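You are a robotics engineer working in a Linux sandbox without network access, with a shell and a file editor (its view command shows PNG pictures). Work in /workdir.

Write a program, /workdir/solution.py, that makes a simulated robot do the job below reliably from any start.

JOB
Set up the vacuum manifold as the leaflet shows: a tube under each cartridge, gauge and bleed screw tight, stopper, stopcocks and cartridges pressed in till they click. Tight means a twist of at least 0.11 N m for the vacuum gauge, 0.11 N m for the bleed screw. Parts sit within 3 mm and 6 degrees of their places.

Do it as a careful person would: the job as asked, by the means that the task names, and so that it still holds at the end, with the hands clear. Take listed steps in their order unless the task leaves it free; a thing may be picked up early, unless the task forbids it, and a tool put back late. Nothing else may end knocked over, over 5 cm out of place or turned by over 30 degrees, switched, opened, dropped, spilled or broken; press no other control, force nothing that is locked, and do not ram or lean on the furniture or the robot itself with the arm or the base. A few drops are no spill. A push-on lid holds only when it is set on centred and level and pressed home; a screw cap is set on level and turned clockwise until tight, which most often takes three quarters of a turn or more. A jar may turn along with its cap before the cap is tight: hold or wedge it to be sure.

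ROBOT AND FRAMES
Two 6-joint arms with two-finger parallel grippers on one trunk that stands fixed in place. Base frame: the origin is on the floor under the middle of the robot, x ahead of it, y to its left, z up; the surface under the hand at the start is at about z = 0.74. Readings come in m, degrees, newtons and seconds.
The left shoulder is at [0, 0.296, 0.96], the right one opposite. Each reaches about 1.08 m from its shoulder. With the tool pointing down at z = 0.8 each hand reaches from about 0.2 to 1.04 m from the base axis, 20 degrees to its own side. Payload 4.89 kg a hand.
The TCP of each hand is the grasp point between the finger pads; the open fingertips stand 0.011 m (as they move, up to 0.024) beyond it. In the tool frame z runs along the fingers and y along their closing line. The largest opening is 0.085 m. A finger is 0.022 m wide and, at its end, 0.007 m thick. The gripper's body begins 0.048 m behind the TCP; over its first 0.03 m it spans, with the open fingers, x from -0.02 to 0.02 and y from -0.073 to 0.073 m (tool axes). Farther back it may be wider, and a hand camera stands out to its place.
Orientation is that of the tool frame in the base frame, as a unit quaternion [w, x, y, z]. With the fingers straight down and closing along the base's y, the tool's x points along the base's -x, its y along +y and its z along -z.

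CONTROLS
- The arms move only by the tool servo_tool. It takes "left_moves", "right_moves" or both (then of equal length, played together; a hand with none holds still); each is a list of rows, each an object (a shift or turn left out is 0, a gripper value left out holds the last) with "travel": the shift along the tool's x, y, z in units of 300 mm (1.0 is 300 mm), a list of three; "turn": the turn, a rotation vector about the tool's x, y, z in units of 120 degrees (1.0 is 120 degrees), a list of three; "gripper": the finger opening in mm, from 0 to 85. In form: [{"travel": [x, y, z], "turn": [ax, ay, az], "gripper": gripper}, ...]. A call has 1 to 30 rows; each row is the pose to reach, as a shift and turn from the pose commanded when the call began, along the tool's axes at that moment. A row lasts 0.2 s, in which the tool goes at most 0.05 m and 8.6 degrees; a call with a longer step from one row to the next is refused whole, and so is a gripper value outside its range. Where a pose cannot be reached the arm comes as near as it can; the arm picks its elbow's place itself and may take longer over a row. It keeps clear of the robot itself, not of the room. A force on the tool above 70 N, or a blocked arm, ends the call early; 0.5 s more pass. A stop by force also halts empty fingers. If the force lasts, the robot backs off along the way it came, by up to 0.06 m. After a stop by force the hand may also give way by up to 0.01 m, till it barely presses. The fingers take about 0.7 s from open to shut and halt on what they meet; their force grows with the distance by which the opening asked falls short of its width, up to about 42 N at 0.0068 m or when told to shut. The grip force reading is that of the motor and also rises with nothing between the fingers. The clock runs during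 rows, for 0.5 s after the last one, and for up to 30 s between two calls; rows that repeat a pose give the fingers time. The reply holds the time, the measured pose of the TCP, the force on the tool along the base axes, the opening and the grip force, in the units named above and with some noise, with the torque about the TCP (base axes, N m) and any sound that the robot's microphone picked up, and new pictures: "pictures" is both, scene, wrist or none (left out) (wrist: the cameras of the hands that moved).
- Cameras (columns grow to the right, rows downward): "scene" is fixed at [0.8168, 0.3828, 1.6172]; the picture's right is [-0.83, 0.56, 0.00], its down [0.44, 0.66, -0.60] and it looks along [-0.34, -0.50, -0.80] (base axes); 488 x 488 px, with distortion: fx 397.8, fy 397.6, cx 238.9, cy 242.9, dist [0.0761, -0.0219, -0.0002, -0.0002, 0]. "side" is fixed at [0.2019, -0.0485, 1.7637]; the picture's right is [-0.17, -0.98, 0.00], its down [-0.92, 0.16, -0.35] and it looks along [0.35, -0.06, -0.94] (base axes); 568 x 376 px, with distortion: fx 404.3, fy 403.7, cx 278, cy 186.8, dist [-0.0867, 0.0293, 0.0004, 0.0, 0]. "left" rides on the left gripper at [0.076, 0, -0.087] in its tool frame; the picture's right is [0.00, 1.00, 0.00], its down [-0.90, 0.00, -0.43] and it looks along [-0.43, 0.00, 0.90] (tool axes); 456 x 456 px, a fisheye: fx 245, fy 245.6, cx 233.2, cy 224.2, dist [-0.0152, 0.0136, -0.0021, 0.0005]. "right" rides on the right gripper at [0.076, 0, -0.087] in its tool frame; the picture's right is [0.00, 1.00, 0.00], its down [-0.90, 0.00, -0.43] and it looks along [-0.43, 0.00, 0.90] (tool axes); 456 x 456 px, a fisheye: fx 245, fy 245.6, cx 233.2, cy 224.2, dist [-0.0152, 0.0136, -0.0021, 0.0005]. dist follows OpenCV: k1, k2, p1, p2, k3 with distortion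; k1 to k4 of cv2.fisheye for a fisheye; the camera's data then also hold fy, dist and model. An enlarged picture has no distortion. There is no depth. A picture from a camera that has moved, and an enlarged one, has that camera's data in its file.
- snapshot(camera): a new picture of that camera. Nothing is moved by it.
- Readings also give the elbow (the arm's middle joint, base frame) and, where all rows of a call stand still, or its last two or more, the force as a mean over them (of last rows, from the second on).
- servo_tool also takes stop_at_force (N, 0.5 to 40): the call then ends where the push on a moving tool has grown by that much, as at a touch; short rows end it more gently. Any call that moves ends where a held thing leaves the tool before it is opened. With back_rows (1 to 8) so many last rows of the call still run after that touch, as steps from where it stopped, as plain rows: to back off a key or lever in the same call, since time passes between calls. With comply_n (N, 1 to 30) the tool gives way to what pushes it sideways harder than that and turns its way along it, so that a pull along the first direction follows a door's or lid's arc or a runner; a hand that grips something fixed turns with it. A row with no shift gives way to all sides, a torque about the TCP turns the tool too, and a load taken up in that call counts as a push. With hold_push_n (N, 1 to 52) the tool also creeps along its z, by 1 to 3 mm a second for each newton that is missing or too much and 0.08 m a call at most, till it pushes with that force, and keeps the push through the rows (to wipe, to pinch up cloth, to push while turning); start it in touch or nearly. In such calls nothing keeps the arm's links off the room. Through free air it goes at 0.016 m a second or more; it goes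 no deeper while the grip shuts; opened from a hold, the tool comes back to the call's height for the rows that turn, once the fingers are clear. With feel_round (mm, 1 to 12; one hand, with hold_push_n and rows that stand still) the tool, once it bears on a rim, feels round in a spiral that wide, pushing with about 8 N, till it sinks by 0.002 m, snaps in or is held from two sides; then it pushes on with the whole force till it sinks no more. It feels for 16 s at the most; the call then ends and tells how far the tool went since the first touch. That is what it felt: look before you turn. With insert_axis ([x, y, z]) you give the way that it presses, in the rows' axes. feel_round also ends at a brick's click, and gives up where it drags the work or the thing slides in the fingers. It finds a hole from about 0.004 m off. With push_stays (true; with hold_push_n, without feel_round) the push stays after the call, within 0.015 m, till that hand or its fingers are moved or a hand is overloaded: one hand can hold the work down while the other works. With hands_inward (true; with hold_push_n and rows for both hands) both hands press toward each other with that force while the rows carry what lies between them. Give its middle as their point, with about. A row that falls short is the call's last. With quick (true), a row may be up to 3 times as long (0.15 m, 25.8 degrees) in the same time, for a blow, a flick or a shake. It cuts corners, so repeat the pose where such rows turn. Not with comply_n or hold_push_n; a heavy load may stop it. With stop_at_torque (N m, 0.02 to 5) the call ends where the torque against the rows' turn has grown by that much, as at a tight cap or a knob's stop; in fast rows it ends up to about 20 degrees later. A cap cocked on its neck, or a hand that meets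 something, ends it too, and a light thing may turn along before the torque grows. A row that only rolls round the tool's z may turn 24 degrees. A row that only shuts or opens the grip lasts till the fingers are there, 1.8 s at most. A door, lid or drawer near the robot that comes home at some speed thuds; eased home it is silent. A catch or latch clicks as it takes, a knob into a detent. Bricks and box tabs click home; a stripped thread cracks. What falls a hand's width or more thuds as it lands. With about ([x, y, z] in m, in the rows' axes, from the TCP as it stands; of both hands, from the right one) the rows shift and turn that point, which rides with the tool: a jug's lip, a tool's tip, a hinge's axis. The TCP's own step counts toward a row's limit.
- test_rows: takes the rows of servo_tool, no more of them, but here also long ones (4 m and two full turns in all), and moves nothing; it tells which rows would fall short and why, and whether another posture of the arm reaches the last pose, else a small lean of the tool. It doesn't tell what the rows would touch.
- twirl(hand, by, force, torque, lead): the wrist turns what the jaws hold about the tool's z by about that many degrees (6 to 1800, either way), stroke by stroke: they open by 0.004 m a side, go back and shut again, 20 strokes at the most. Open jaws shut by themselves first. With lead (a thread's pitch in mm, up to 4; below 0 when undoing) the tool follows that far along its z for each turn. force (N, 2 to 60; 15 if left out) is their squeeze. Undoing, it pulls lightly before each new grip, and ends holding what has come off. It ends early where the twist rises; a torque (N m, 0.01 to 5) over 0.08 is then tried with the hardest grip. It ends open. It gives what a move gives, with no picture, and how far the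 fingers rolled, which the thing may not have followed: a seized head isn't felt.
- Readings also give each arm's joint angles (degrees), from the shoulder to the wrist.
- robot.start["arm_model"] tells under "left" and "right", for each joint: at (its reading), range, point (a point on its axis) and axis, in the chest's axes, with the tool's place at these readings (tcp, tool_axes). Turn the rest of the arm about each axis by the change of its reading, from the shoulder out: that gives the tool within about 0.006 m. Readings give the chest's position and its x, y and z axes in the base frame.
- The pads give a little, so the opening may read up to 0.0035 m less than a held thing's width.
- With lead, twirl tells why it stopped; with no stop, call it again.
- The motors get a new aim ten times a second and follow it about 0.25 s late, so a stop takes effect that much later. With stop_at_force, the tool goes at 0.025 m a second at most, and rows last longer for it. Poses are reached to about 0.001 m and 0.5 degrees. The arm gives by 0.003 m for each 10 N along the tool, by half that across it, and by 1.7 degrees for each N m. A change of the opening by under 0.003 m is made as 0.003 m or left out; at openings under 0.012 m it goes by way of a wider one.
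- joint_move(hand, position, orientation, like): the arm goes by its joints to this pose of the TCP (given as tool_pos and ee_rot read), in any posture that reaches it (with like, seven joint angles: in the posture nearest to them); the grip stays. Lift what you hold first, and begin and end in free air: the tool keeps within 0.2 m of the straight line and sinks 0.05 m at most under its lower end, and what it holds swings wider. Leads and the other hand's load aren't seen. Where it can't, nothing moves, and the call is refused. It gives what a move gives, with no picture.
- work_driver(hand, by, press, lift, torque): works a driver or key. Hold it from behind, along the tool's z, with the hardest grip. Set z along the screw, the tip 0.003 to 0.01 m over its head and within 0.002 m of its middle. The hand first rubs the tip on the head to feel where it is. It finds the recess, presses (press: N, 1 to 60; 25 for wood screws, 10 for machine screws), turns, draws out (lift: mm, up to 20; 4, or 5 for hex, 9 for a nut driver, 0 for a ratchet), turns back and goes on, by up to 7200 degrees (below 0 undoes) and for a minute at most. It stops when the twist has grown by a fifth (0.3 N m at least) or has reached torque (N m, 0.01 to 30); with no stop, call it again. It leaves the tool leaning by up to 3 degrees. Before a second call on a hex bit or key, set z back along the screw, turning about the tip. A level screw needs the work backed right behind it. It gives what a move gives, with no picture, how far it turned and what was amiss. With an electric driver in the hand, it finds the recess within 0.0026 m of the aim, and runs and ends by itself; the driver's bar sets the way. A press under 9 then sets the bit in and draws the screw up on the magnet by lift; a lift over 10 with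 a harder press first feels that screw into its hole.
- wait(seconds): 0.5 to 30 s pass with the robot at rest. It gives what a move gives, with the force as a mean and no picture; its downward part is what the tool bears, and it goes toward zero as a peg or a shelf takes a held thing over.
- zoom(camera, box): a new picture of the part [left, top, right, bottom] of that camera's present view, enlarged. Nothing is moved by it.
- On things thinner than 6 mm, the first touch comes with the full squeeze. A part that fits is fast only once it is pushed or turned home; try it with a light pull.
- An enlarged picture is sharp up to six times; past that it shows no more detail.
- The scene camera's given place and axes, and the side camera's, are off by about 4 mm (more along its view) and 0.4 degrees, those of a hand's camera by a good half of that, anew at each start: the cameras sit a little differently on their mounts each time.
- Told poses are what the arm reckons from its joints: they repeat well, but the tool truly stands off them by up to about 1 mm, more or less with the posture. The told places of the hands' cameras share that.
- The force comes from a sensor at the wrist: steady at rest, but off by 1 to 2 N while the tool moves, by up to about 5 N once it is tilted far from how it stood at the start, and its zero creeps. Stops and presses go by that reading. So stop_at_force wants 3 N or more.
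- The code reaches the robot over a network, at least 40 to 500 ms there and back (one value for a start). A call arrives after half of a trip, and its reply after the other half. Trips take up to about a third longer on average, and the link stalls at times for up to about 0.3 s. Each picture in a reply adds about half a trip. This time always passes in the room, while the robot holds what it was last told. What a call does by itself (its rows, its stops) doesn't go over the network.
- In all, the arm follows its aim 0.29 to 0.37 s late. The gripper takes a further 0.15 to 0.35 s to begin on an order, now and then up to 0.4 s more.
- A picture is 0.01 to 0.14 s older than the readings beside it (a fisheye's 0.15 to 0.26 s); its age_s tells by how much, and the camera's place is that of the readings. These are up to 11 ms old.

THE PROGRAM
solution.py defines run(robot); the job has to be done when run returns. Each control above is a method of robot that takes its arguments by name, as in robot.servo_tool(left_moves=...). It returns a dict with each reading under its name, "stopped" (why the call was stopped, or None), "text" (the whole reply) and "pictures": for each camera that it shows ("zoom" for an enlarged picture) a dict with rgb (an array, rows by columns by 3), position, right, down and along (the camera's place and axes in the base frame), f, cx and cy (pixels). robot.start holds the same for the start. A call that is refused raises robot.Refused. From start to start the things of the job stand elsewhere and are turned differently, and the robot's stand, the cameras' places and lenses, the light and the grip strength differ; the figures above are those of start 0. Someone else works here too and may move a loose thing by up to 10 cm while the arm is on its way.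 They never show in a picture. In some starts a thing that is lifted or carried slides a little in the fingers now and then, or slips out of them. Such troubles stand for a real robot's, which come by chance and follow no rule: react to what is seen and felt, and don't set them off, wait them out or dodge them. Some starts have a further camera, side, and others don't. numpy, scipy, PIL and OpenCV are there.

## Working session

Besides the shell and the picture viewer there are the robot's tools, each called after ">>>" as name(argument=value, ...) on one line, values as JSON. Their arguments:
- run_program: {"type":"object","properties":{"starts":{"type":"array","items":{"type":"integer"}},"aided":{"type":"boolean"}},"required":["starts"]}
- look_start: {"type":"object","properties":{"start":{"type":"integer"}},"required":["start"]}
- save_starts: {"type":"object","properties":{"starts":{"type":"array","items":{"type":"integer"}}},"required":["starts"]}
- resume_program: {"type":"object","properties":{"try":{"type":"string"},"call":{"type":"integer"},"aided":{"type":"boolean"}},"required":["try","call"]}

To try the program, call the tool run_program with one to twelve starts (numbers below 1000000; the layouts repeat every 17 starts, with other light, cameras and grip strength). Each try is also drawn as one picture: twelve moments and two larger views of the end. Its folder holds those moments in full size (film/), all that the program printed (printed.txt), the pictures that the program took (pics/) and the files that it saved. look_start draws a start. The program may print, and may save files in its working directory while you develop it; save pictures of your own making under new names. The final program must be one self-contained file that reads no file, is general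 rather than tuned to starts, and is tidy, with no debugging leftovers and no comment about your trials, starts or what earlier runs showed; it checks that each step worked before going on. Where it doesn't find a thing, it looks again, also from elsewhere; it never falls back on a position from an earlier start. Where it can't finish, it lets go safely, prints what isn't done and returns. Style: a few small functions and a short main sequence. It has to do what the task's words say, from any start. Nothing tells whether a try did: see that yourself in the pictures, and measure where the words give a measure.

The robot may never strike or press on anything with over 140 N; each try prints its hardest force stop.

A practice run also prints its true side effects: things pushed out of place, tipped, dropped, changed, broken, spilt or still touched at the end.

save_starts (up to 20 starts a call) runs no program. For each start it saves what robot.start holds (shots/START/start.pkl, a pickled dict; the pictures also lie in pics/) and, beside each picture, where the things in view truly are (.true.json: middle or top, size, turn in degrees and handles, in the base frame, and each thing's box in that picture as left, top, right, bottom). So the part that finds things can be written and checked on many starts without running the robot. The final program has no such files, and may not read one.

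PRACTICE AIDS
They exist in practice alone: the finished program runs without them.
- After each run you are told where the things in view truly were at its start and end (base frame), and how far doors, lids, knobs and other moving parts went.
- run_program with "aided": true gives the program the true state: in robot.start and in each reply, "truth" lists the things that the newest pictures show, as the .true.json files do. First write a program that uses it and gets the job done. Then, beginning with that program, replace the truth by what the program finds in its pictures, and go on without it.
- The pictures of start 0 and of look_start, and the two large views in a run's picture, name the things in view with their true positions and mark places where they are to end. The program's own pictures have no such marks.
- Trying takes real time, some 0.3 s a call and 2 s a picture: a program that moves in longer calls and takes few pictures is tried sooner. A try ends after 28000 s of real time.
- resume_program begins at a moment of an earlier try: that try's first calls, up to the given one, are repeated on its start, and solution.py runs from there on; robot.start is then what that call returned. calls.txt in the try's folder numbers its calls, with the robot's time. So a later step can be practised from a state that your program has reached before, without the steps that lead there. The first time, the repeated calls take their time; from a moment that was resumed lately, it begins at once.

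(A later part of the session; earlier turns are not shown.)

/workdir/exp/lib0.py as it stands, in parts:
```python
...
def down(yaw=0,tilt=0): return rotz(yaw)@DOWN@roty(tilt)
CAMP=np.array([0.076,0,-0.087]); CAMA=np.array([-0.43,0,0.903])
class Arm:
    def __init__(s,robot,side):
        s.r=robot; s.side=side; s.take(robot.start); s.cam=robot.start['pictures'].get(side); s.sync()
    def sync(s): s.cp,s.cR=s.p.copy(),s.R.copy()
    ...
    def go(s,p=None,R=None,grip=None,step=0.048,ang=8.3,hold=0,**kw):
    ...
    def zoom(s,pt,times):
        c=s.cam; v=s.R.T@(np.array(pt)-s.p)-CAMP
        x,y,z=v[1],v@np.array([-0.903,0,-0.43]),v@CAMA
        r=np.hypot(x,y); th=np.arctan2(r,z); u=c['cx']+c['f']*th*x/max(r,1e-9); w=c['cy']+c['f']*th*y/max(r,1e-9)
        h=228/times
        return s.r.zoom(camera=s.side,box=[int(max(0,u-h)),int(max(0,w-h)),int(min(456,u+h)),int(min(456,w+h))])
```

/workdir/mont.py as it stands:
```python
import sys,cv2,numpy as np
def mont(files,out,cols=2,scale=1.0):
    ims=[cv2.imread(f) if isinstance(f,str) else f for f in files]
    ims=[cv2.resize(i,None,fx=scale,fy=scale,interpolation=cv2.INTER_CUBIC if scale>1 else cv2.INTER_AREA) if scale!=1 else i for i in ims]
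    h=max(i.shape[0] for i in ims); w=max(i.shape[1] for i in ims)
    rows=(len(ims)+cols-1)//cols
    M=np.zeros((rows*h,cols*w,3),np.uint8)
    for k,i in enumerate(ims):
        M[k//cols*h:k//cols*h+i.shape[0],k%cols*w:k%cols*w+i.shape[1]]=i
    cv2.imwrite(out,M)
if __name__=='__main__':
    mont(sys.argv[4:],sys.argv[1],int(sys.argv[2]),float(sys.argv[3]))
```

View /workdir/v/a.png

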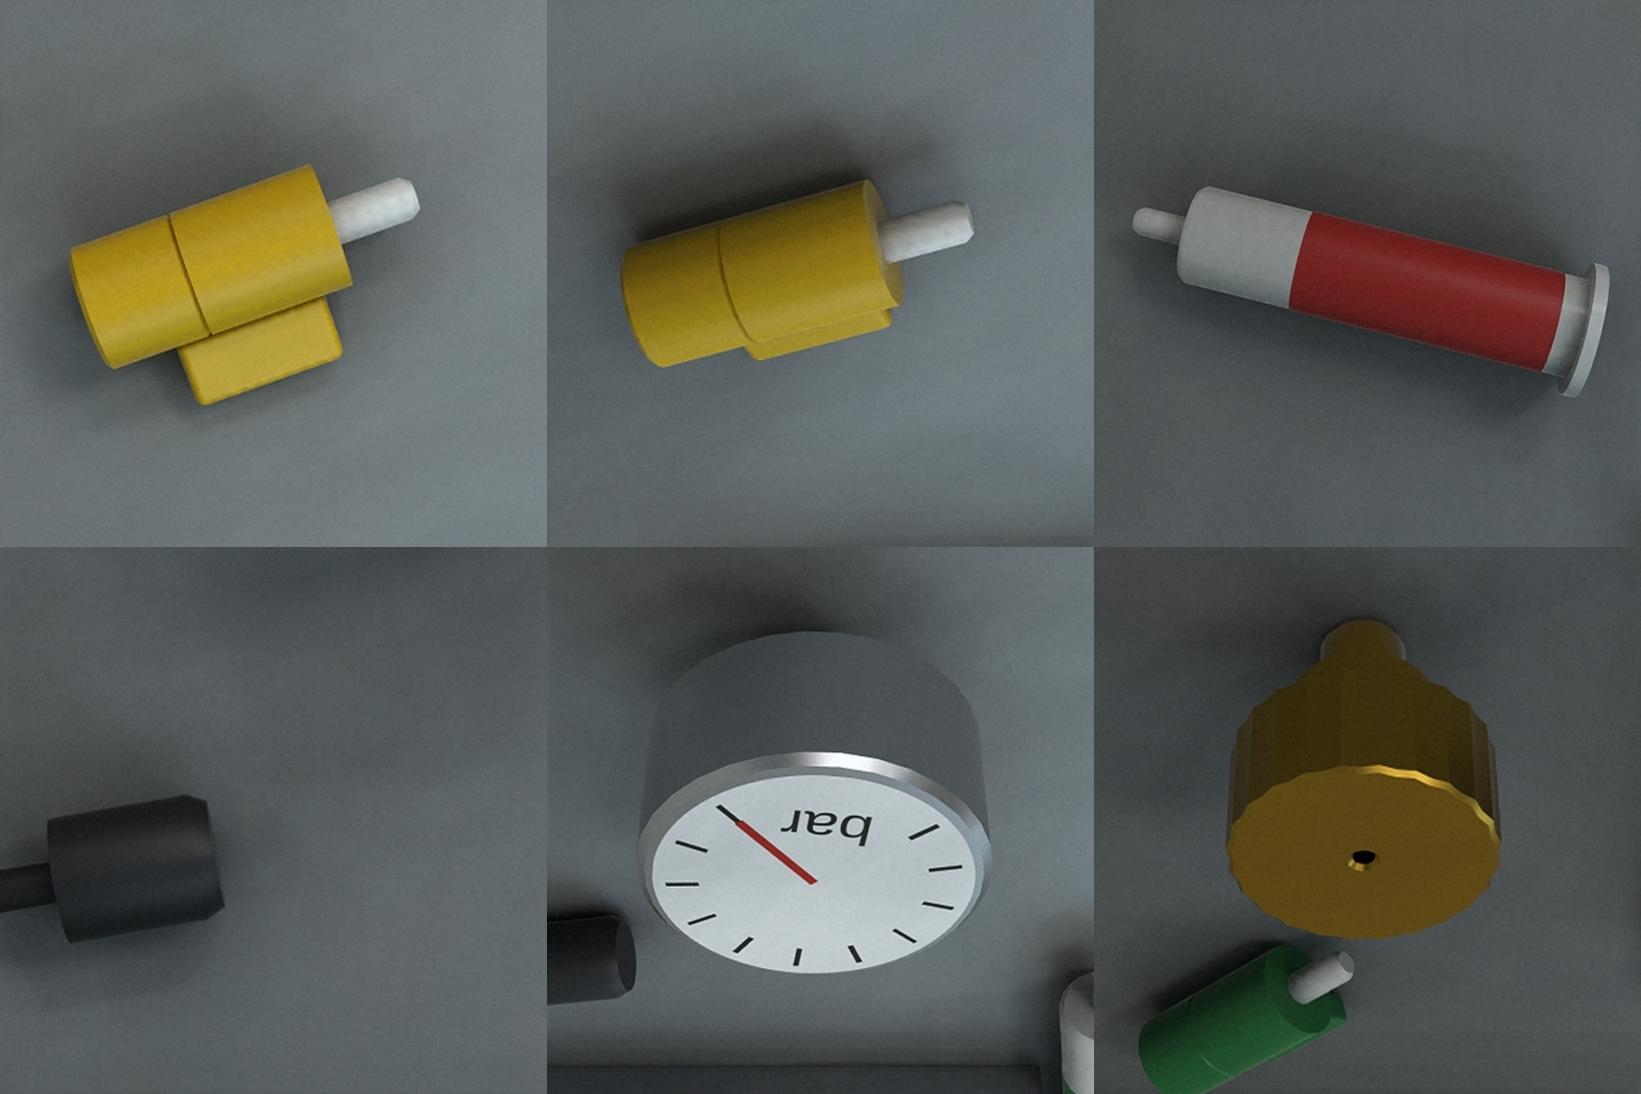

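View /workdir/v/b.png

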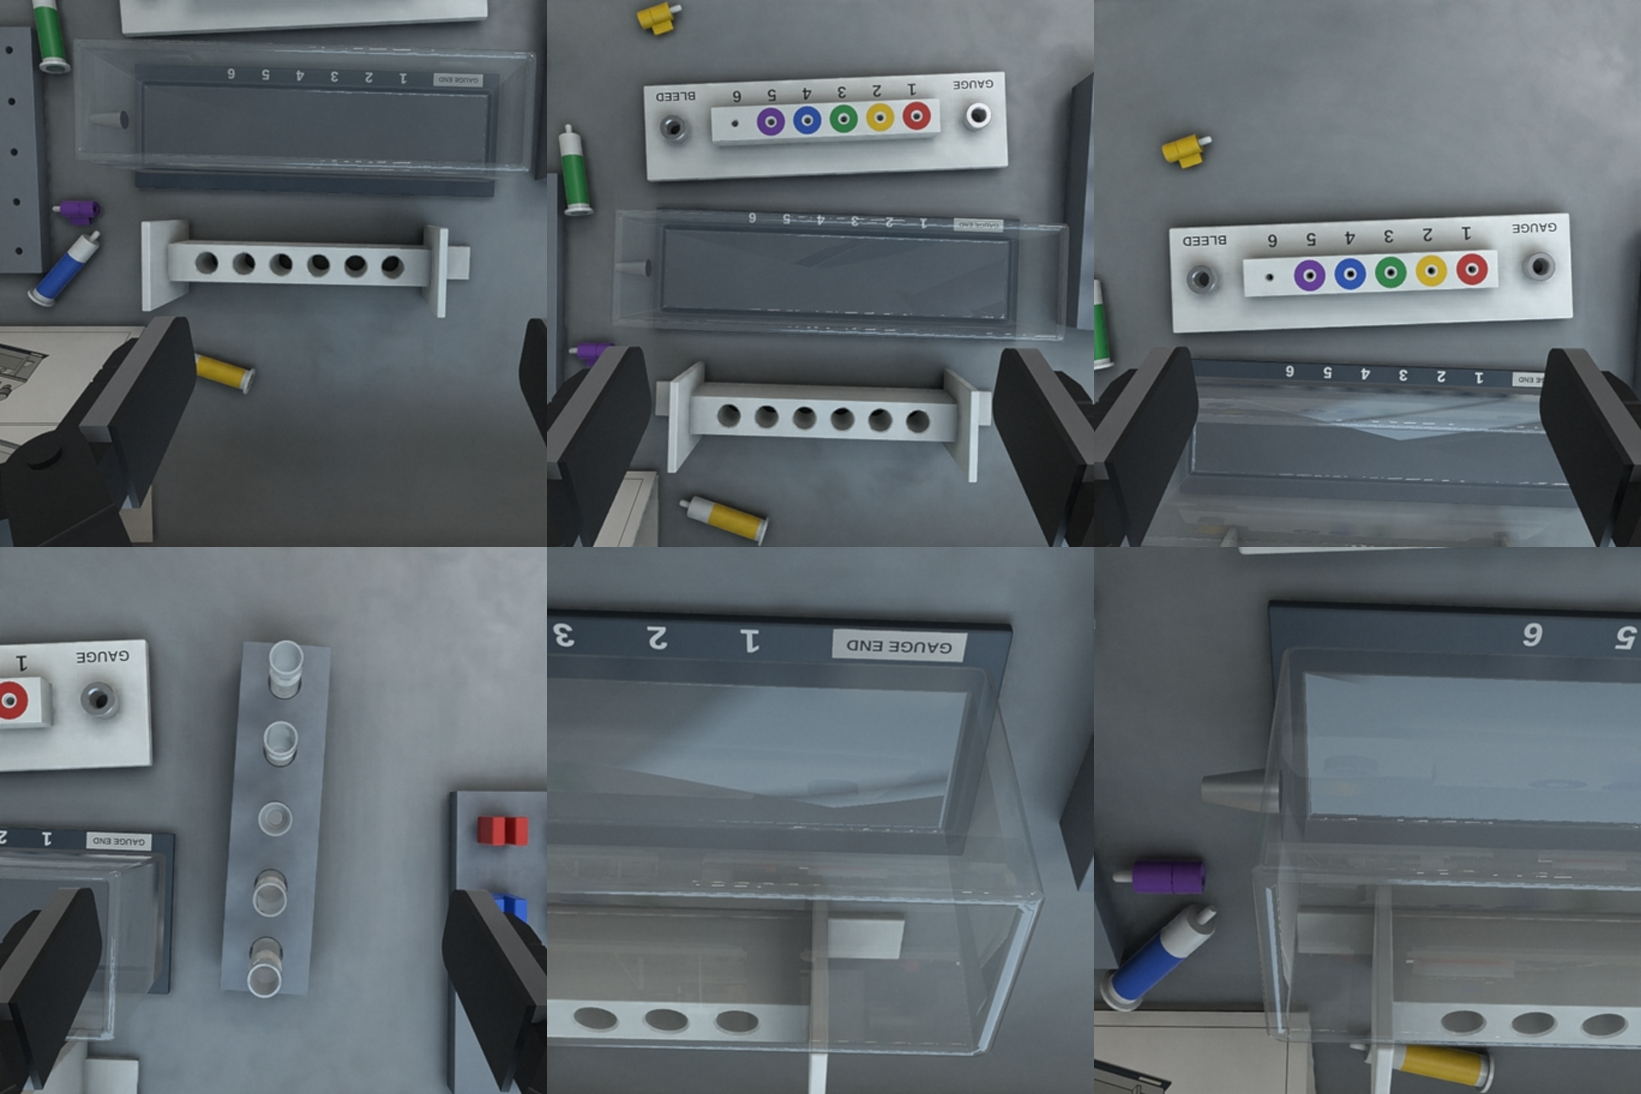

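View /workdir/runs/003_start0/film.png

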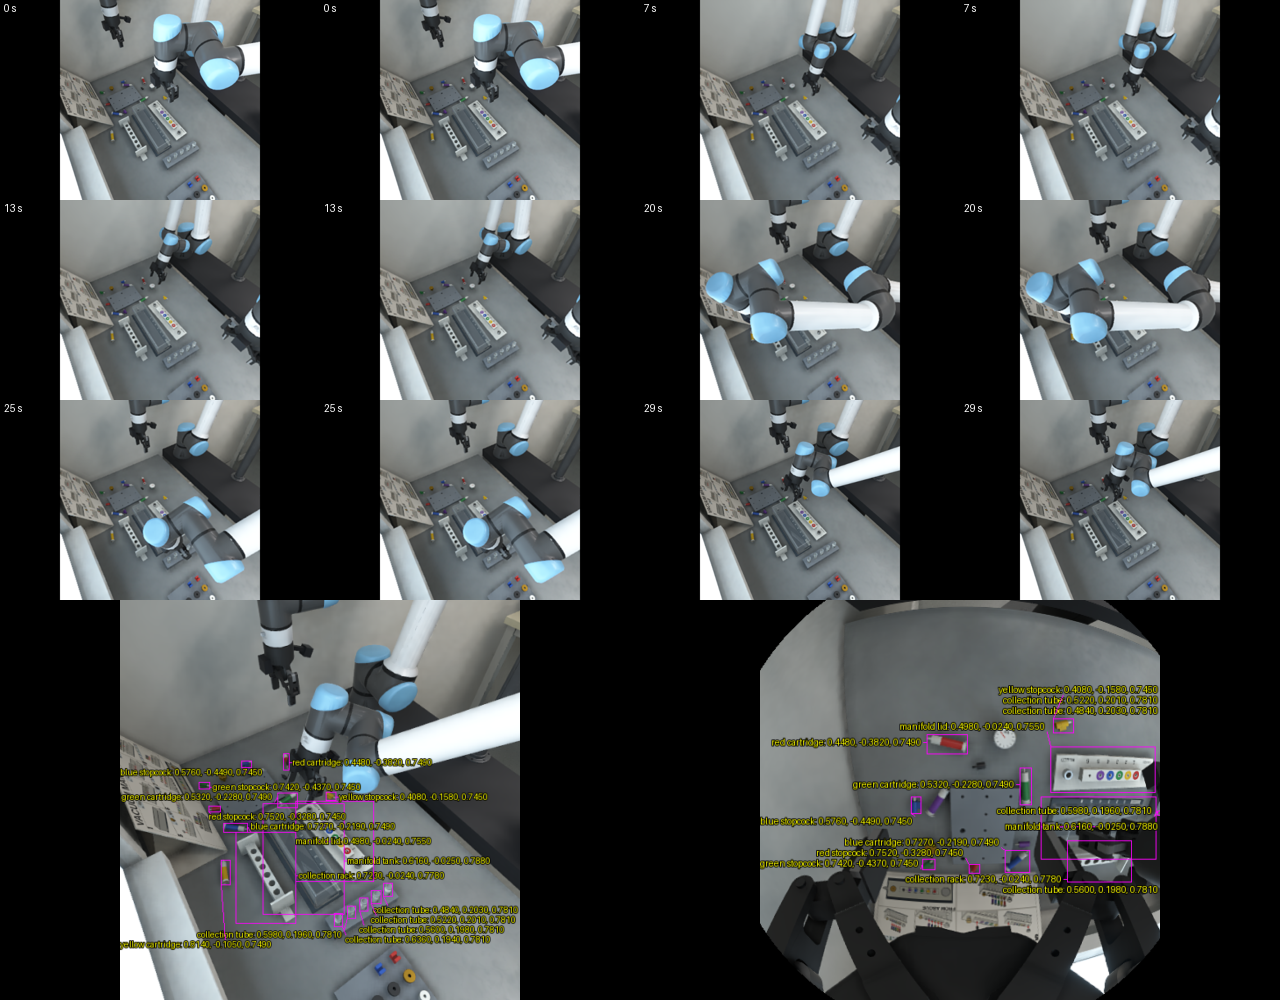

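```bash
cd /workdir; cat > tools.py <<'E'
import numpy as np, cv2, json, glob, pickle
from mont import mont
def load(path):
    path=path.replace('.png','').replace('.json','')
    c=json.load(open(path+'.json'))
    for k in ('position','right','down','along','dist'):
        if k in c: c[k]=np.array(c[k],float)
    c['rgb']=cv2.imread(path+'.png')[:,:,::-1].copy()
    return c
def axes(c): return np.array([c['right'],c['down'],c['along']])
def project(c,P):
    v=(np.asarray(P,float)-c['position'])@axes(c).T
    x,y,z=v[...,0],v[...,1],v[...,2]
    m=c.get('model')
    if m=='fisheye':
        r=np.hypot(x,y); t=np.arctan2(r,z); k=c['dist']; t2=t*t
        s=t*(1+t2*(k[0]+t2*(k[1]+t2*(k[2]+t2*k[3]))))/np.maximum(r,1e-9); a,b=x*s,y*s
    else:
        z=np.maximum(z,1e-4); a,b=x/z,y/z
        if m=='radial':
            k=c['dist']; r2=np.minimum(a*a+b*b,1.5); s=1+k[0]*r2+k[1]*r2*r2+k[4]*r2**3
            a,b=a*s+2*k[2]*a*b+k[3]*(r2+2*a*a),b*s+k[2]*(r2+2*b*b)+2*k[3]*a*b
    return np.stack([c['cx']+c['f']*a,c['cy']+c.get('fy',c['f'])*b],-1)
def ray(c,uv):
    uv=np.asarray(uv,float).reshape(-1,1,2); K=np.array([[c['f'],0,c['cx']],[0,c.get('fy',c['f']),c['cy']],[0,0,1]])
    m=c.get('model')
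    if m=='fisheye': n=cv2.fisheye.undistortPoints(uv,K,c['dist'])
    else: n=cv2.undistortPoints(uv,K,c['dist'] if m else None)
    d=np.c_[n.reshape(-1,2),np.ones(len(n))]@axes(c); return d/np.linalg.norm(d,axis=1,keepdims=True)
def onz(c,uv,z):
    d=ray(c,uv); return c['position']+d*((z-c['position'][2])/d[:,2])[:,None]
def tri(obs):
    A=np.zeros((3,3)); b=np.zeros(3)
    for c,uv in obs:
        d=ray(c,uv)[0]; M=np.eye(3)-np.outer(d,d); A+=M; b+=M@c['position']
    return np.linalg.solve(A,b)
def ortho(c,x0,x1,y0,y1,z,res):
    xs=np.arange(x1,x0,-res); ys=np.arange(y1,y0,-res)
    X,Y=np.meshgrid(xs,ys,indexing='ij'); uv=project(c,np.stack([X,Y,np.full_like(X,z)],-1)).astype(np.float32)
    return cv2.remap(c['rgb'],uv[...,0],uv[...,1],cv2.INTER_CUBIC)
def grid(im,x1,y1,res,step=0.1):
    im=np.ascontiguousarray(im)
    for x in np.arange(-1,1.5,step):
        r=int(round((x1-x)/res))
        if 0<=r<im.shape[0]: cv2.line(im,(0,r),(12,r),(255,255,0),1); cv2.putText(im,'%.2f'%x,(14,r+4),0,0.35,(255,255,0),1)
    for y in np.arange(-1,1.5,step):
        r=int(round((y1-y)/res))
        if 0<=r<im.shape[1]: cv2.line(im,(r,0),(r,12),(255,255,0),1); cv2.putText(im,'%.2f'%y,(r-14,24),0,0.35,(255,255,0),1)
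    return im
def save(p,im): cv2.imwrite(p,im[:,:,::-1])
def truth(s):
    out={}
    for f in glob.glob(f'shots/{s}/pics/*.true.json'):
        for t in json.load(open(f))['things']: out[(t['name'],tuple(t['centre']))]=t
    return list(out.values())
E
python3 - <<'E'
from tools import *
ims=[]
for s in range(17):
    c=load(f'shots/{s}/pics/000_right')
    d=pickle.load(open(f'shots/{s}/start.pkl','rb'))
    print(s,d['left_tool_pos'],d['right_tool_pos'],d['left_ee_rot'],d['chest position'],c['f'],c['rgb'].shape,[ (k,p['rgb'].shape,p['f']) for k,p in d['pictures'].items() if k in('scene','side')])
    im=grid(ortho(c,0.2,1.15,-0.8,0.1,0.74,0.0025),1.15,0.1,0.0025); cv2.putText(im,str(s),(40,50),0,0.8,(255,0,0),2)
    ims.append(im[:,:,::-1])
mont(ims,'v/a.png',5,0.95)
E
```

```text
0 [0.5597, 0.032, 1.0959] [0.5533, -0.4381, 1.0732] [0.0, 0.0, 1.0, 0.0] [0.0, 0.0001, 0.96] 245.0 (456, 456, 3) [('scene', (488, 488, 3), 397.8), ('side', (376, 568, 3), 404.3)]
1 [0.5571, 0.0634, 1.0617] [0.5407, -0.3504, 1.0983] [0.0, -0.001, 1.0, 0.0] [0.0, -0.0, 0.9598] 245.0 (456, 456, 3) [('scene', (488, 488, 3), 563.3), ('side', (376, 568, 3), 470.7)]
2 [0.5863, 0.1323, 1.0754] [0.6219, -0.4235, 1.0708] [0.0, 0.0, 1.0, 0.0] [-0.0001, -0.0002, 0.9601] 245.0 (456, 456, 3) [('scene', (488, 488, 3), 494.9), ('side', (376, 568, 3), 322.1)]
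3 [0.5313, 0.178, 1.109] [0.6225, -0.3364, 1.1075] [0.001, 0.0, 1.0, 0.0] [-0.0002, 0.0001, 0.96] 245.0 (456, 456, 3) [('scene', (488, 488, 3), 658.6), ('side', (376, 568, 3), 428.5)]
4 [0.5576, 0.0594, 1.0875] [0.5639, -0.3641, 1.0707] [0.0, 0.0, 1.0, 0.0] [0.0, 0.0001, 0.96] 245.0 (456, 456, 3) [('scene', (488, 488, 3), 647.1), ('side', (376, 568, 3), 470.7)]
5 [0.5382, 0.1585, 1.0881] [0.5505, -0.3224, 1.0693] [0.001, 0.0, 1.0, -0.001] [0.0, 0.0, 0.96] 245.0 (456, 456, 3) [('scene', (488, 488, 3), 497.1), ('side', (376, 568, 3), 363.7)]
6 [0.5379, 0.1583, 1.1074] [0.6343, -0.3591, 1.0945] [0.0, -0.001, 1.0, 0.0] [0.0001, -0.0, 0.96] 245.0 (456, 456, 3) [('scene', (488, 488, 3), 560.8), ('side', (376, 568, 3), 409.0)]
7 [0.6119, 0.2112, 1.0134] [0.5737, -0.3243, 1.011] [0.0, -0.001, 1.0, 0.0] [-0.0002, 0.0, 0.9602] 245.0 (456, 456, 3) [('scene', (488, 488, 3), 658.6), ('side', (376, 568, 3), 470.7)]
8 [0.5509, 0.1019, 1.0446] [0.5227, -0.3001, 1.0804] [0.0, 0.0, 1.0, 0.0] [-0.0001, -0.0, 0.96] 245.0 (456, 456, 3) [('scene', (488, 488, 3), 438.4), ('side', (376, 568, 3), 470.7)]
9 [0.557, 0.0647, 1.0882] [0.6185, -0.3928, 1.0889] [0.0, 0.0, 1.0, 0.0] [-0.0, -0.0001, 0.96] 245.0 (456, 456, 3) [('scene', (488, 488, 3), 658.6), ('side', (376, 568, 3), 440.3)]
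10 [0.5463, 0.1273, 1.0756] [0.7082, -0.3804, 1.0357] [0.001, 0.001, 1.0, 0.0] [0.0, -0.0, 0.96] 245.0 (456, 456, 3) [('scene', (488, 488, 3), 587.3), ('side', (376, 568, 3), 439.4)]
11 [0.5568, 0.0651, 1.0914] [0.5266, -0.4669, 1.0138] [0.0, -0.001, 1.0, 0.0] [0.0001, -0.0, 0.9601] 245.0 (456, 456, 3) [('scene', (488, 488, 3), 445.3), ('side', (376, 568, 3), 451.7)]
12 [0.5602, -0.0026, 1.0963] [0.4368, -0.4388, 1.0687] [0.0, 0.0, 1.0, 0.0] [-0.0, -0.0, 0.9598] 245.0 (456, 456, 3) [('scene', (488, 488, 3), 626.5), ('side', (376, 568, 3), 371.6)]
13 [0.5499, 0.1089, 1.1023] [0.3977, -0.3949, 1.0962] [0.0, -0.001, 1.0, 0.0] [-0.0001, -0.0001, 0.9601] 245.0 (456, 456, 3) [('scene', (488, 488, 3), 446.5), ('side', (376, 568, 3), 393.3)]
14 [0.4728, 0.0362, 1.1057] [0.5293, -0.3719, 1.0768] [0.0, 0.0, 1.0, 0.0] [0.0001, -0.0001, 0.9601] 245.0 (456, 456, 3) [('scene', (488, 488, 3), 523.5), ('side', (376, 568, 3), 470.7)]
15 [0.5271, 0.1902, 1.0125] [0.6262, -0.3425, 1.1006] [0.0, 0.0, 1.0, 0.0] [0.0, -0.0, 0.9601] 245.0 (456, 456, 3) [('scene', (488, 488, 3), 211.5), ('side', (376, 568, 3), 378.9)]
16 [0.6076, 0.0981, 1.0208] [0.6097, -0.3562, 1.0178] [0.0, 0.0, 1.0, 0.0] [0.0, -0.0001, 0.96] 245.0 (456, 456, 3) [('scene', (488, 488, 3), 658.6), ('side', (376, 568, 3), 470.7)]
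```

View /workdir/v/a.png

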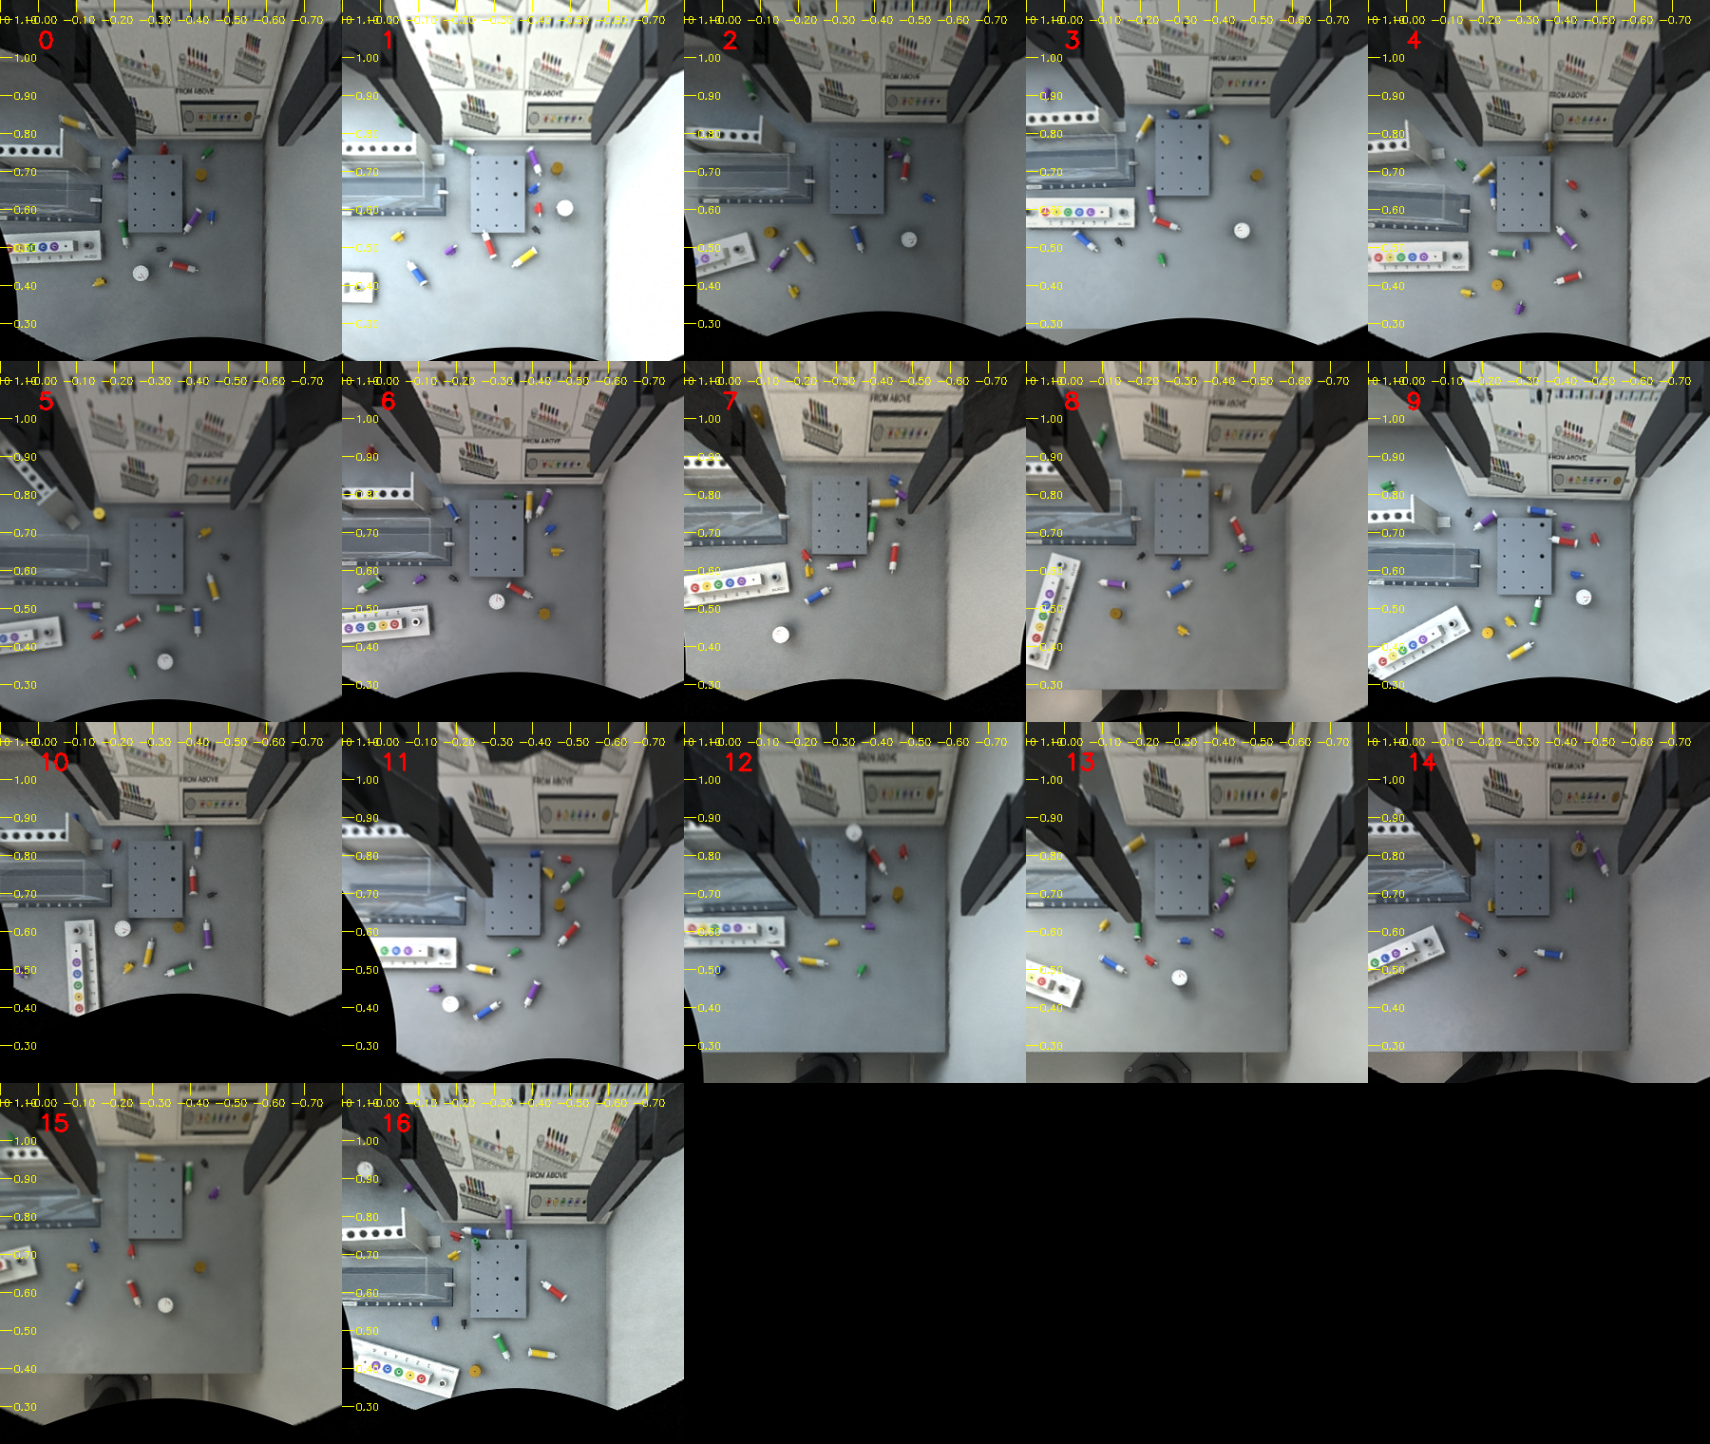

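>>> save_starts(starts=[17,34,32,49,1001,20005,300007])

```text
shots/17: start.pkl, pics/000_scene.true.json, pics/000_right.true.json, pics/000_left.true.json, pics/000_side.true.json
shots/34: start.pkl, pics/000_scene.true.json, pics/000_right.true.json, pics/000_left.true.json, pics/000_side.true.json
shots/32: start.pkl, pics/000_scene.true.json, pics/000_right.true.json, pics/000_left.true.json, pics/000_side.true.json
shots/49: start.pkl, pics/000_scene.true.json, pics/000_right.true.json, pics/000_left.true.json, pics/000_side.true.json
shots/1001: start.pkl, pics/000_scene.true.json, pics/000_right.true.json, pics/000_left.true.json, pics/000_side.true.json
shots/20005: start.pkl, pics/000_scene.true.json, pics/000_right.true.json, pics/000_left.true.json, pics/000_side.true.json
shots/300007: start.pkl, pics/000_scene.true.json, pics/000_right.true.json, pics/000_left.true.json, pics/000_side.true.json
```

```bash
cd /workdir; python3 - <<'E'
from tools import *
for a,bs in ((0,(17,34)),(15,(32,49,1001)),(20005%17,(20005,)),(300007%17,(300007,))):
    A={(t['name'],tuple(t['centre']),t['yaw']) for t in truth(a)}
    for b in bs:
        B={(t['name'],tuple(t['centre']),t['yaw']) for t in truth(b)}
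        d=pickle.load(open(f'shots/{b}/start.pkl','rb'))
        print(a,b,len(A),len(B),sorted(A^B)[:4],d['left_tool_pos'],d['right_tool_pos'],[ (k,p['rgb'].shape,p['f'],p['position'].round(2).tolist()) for k,p in d['pictures'].items() if k in('scene','side','left')])
for s in range(17):
    T=truth(s)
    print(s,[ (t['name'][:1]+t['name'].split()[1][:4],t['centre'],t['yaw'],t['tilt']) for t in T if ('stopc' in t['name'] or 'cartr' in t['name']) and (t['centre'][0]>0.87 or t['centre'][1]>0 or abs(t['tilt']-88.5)>2 )])
E
```

```text
0 17 16 16 [] [0.5566, 0.0666, 1.0699] [0.4524, -0.3297, 1.0059] [('scene', (488, 488, 3), 471.6, [0.13, 0.26, 1.62]), ('left', (456, 456, 3), 245.0, [0.48, 0.07, 1.16]), ('side', (376, 568, 3), 417.9, [0.79, 0.46, 1.55])]
0 34 16 16 [] [0.56, 0.0233, 1.0171] [0.42, -0.3703, 1.0438] [('scene', (488, 488, 3), 658.6, [0.62, 0.85, 1.68]), ('left', (456, 456, 3), 245.0, [0.48, 0.02, 1.1]), ('side', (376, 568, 3), 470.7, [0.22, 0.66, 1.16])]
15 32 16 16 [] [0.5533, 0.0882, 1.0815] [0.4504, -0.3343, 1.0824] [('scene', (488, 488, 3), 658.6, [0.97, 1.01, 1.55]), ('left', (456, 456, 3), 245.0, [0.48, 0.09, 1.17]), ('side', (376, 568, 3), 470.7, [-0.62, 1.93, 2.26])]
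15 49 16 16 [('blue cartridge', (0.6, -0.105, 0.749), -26.0), ('blue cartridge', (0.6, -0.104, 0.749), -25.0), ('blue stopcock', (0.723, -0.15, 0.745), -72.0), ('blue stopcock', (0.723, -0.15, 0.745), -71.0)] [0.5516, 0.0976, 1.0585] [0.4515, -0.3324, 1.0665] [('scene', (488, 488, 3), 542.8, [0.91, 0.63, 1.5]), ('left', (456, 456, 3), 245.0, [0.48, 0.1, 1.15]), ('side', (376, 568, 3), 470.7, [-0.2, 1.36, 2.25])]
15 1001 16 16 [] [0.5516, 0.0985, 1.086] [0.5936, -0.3739, 1.091] [('scene', (488, 488, 3), 498.2, [0.99, 0.49, 1.64]), ('left', (456, 456, 3), 245.0, [0.48, 0.1, 1.17]), ('side', (376, 568, 3), 459.0, [0.48, -0.03, 1.81])]
13 20005 16 16 [('green cartridge', (0.611, -0.195, 0.749), 0.0), ('green cartridge', (0.612, -0.195, 0.749), 0.0), ('green stopcock', (0.733, -0.427, 0.745), 157.0), ('green stopcock', (0.734, -0.427, 0.745), 157.0)] [0.5502, 0.1081, 1.0434] [0.5544, -0.4303, 1.0992] [('scene', (488, 488, 3), 465.0, [0.83, 0.47, 1.62]), ('left', (456, 456, 3), 245.0, [0.47, 0.11, 1.13]), ('side', (376, 568, 3), 447.6, [0.43, -0.16, 1.85])]
8 300007 16 16 [('collection tube', (0.772, 0.191, 0.781), -85.0), ('collection tube', (0.772, 0.192, 0.781), -85.0), ('red cartridge', (0.697, -0.457, 0.749), 129.0), ('red cartridge', (0.698, -0.457, 0.749), 129.0)] [0.5528, 0.0904, 1.0608] [0.5257, -0.3891, 1.0483] [('scene', (488, 488, 3), 658.6, [0.97, 0.56, 1.91]), ('left', (456, 456, 3), 245.0, [0.48, 0.09, 1.15]), ('side', (376, 568, 3), 447.3, [0.27, 0.04, 2.1])]
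0 []
1 [('rcart', [0.509, -0.285, 0.754], -160.0, 95)]
2 [('rstop', [0.888, -0.168, 0.745], -30.0, 90), ('gcart', [0.919, -0.077, 0.749], 22.0, 87)]
3 [('rstop', [0.889, -0.085, 0.745], -26.0, 90)]
4 []
5 []
6 [('rstop', [0.912, 0.017, 0.745], -110.0, 90), ('gcart', [0.565, 0.018, 0.749], 121.0, 87)]
7 [('gstop', [0.948, -0.046, 0.745], 20.0, 90)]
8 [('rstop', [0.924, 0.008, 0.745], 176.0, 90), ('gcart', [0.942, -0.103, 0.749], -20.0, 87)]
9 [('rcart', [0.674, -0.405, 0.754], -73.0, 95), ('gstop', [0.818, 0.045, 0.745], -159.0, 90)]
10 [('bstop', [0.889, -0.096, 0.745], 92.0, 90)]
11 []
12 [('gcart', [0.957, -0.06, 0.749], -171.0, 87), ('bstop', [0.499, 0.008, 0.745], 48.0, 90)]
13 []
14 [('ycart', [0.915, -0.012, 0.749], 108.0, 87), ('gcart', [0.932, -0.116, 0.749], -102.0, 87)]
15 [('ycart', [0.946, -0.295, 0.749], -94.0, 87), ('gstop', [0.996, 0.064, 0.745], 124.0, 90), ('gcart', [0.892, -0.394, 0.749], 177.0, 87)]
16 [('gstop', [0.712, -0.257, 0.762], -90.0, 0)]
```

```bash
cd /workdir; python3 - <<'E'
from tools import *
ims=[]
for f in ['shots/17/pics/000_scene','shots/17/pics/000_side','shots/34/pics/000_scene','shots/34/pics/000_side']:
    ims.append(cv2.resize(load(f)['rgb'][:,:,::-1],None,fx=1.5,fy=1.5,interpolation=cv2.INTER_CUBIC))
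mont(ims,'v/a.png',2,1)
E
```

```text
(no output)
```

View /workdir/v/a.png

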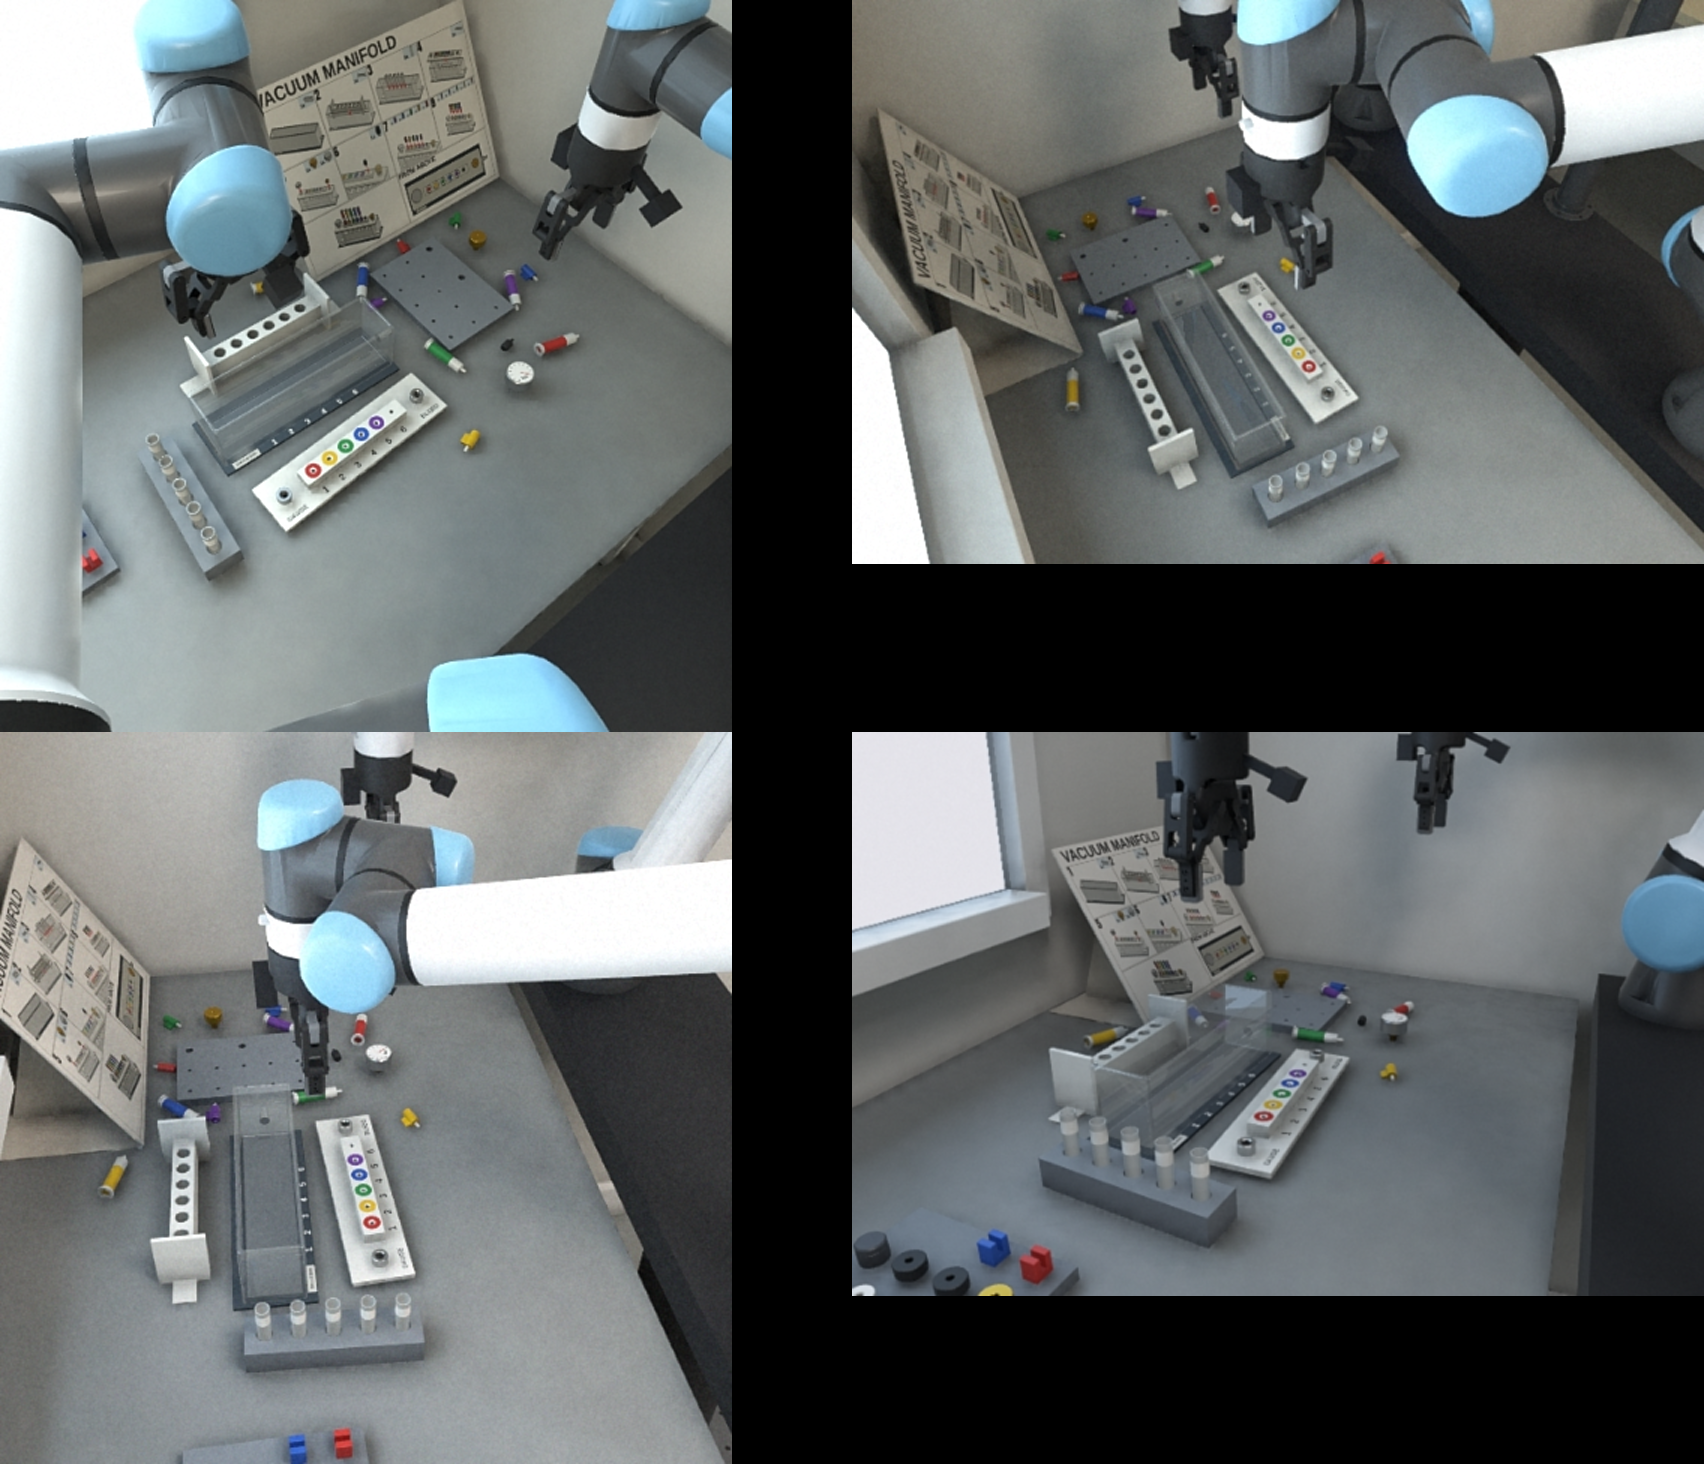

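```bash
cd /workdir; python3 - <<'E'
from tools import *
np.set_printoptions(precision=4,suppress=True)
A=load('shots/17/pics/000_scene');B=load('shots/17/pics/000_side');C=load('shots/34/pics/000_scene');D=load('shots/34/pics/000_side');S=load('shots/0/pics/000_side')
a=lambda x,y:(A,(x/1.5,y/1.5)); b=lambda x,y:(B,((x-852)/1.5,y/1.5)); c=lambda x,y:(C,(x/1.5,(y-732)/1.5)); d=lambda x,y:(D,((x-852)/1.5,(y-732)/1.5)); s=lambda x,y:(S,(x/2.4,y/2.4))
print('top right',tri([a(462,0),b(878,110),c(23,839)]))
print('top left',tri([b(910,279),d(1051,848),s(650,35)]))
print('bot left',tri([b(1081,354),c(144,1144),s(673,291)]))
print('bot right',tri([a(498,178),b(1024,198),c(152,975),d(1265,957)]))
print('sill corner top front',tri([b(956,329),d(1050,895),s(612,92)]), 'sill back',tri([d(1004,889),s(607,68)]))
print('table corner',onz(S,(1170/2.4,725/2.4),0.74),onz(D,((1578-852)/1.5,(999-732)/1.5),.74))
print('back wall',onz(D,((900-852)/1.5,(1075-732)/1.5),.74))
print('plate',onz(S,np.array([(746,310),(857,295),(899,444),(781,461)])/2.4,0.752))
E
```

```text
top right [ 0.9268 -0.5776  1.0108]
top left [ 0.9305 -0.16    1.0066]
bot left [ 0.7767 -0.1575  0.7523]
bot right [ 0.7707 -0.5691  0.7561]
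sill corner top front [ 0.908  -0.1157  0.9483] sill back [ 0.9629 -0.1081  0.9477]
table corner [[ 0.1859 -0.579   0.74  ]] [[ 0.1852 -0.5867  0.74  ]]
back wall [[1.0068 0.0998 0.74  ]]
plate [[ 0.7333 -0.2372  0.752 ]
 [ 0.7306 -0.372   0.752 ]
 [ 0.5372 -0.372   0.752 ]
 [ 0.5405 -0.2369  0.752 ]]
```

```bash
cd /workdir; cat > exp/e2.py <<'E'
def run(robot):
    L,R=Arm(robot,'left'),Arm(robot,'right')
    R.go([0.45,-0.12,1.0],down(0))
    # left camera looks horizontally at the right gripper
    def lookat(a,eye,target,up=(0,0,1)):
        al=np.array(target,float)-eye; al/=np.linalg.norm(al)
        rt=np.cross(al,up); rt/=np.linalg.norm(rt); dn=np.cross(al,rt)
        C=np.array([[0,1,0],[-0.903,0,-0.43],[-0.43,0,0.903]]); C/=np.linalg.norm(C,axis=1,keepdims=True)
        Rm=Rot.from_matrix(np.array([rt,dn,al]).T@C).as_matrix()
        a.go(np.array(eye)-Rm@CAMP,Rm,hold=2)
    L.go([0.45,0.25,1.1],down(-110,-30))
    lookat(L,np.array([0.35,0.20,1.06]),[0.45,-0.12,1.06])
    print(L.q,L.p-L.cp)
    yaw=np.degrees(np.arctan2(0.32,-0.1))-180
    R.go([0.45,-0.12,1.0],down(yaw),hold=2)
    for g in (85,50,25,13,0):
        R.go(grip=g,hold=4); L.zoom([0.45,-0.12,1.04],3.5); print(g,R.gap,R.p.tolist(),R.last['right_ee_rot'],R.last['right_grip_force'])
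    L.zoom([0.45,-0.12,1.12],1.6)
    R.go([0.45,-0.12,1.0],down(yaw+90),grip=20,hold=4); L.zoom([0.45,-0.12,1.04],3.5); L.zoom([0.45,-0.12,1.12],1.6)
    print(R.p.tolist(),R.last['right_ee_rot'],R.q)
    robot.snapshot(camera='right')
E
cat exp/lib0.py exp/e2.py > solution.py
```

```text
(no output)
```

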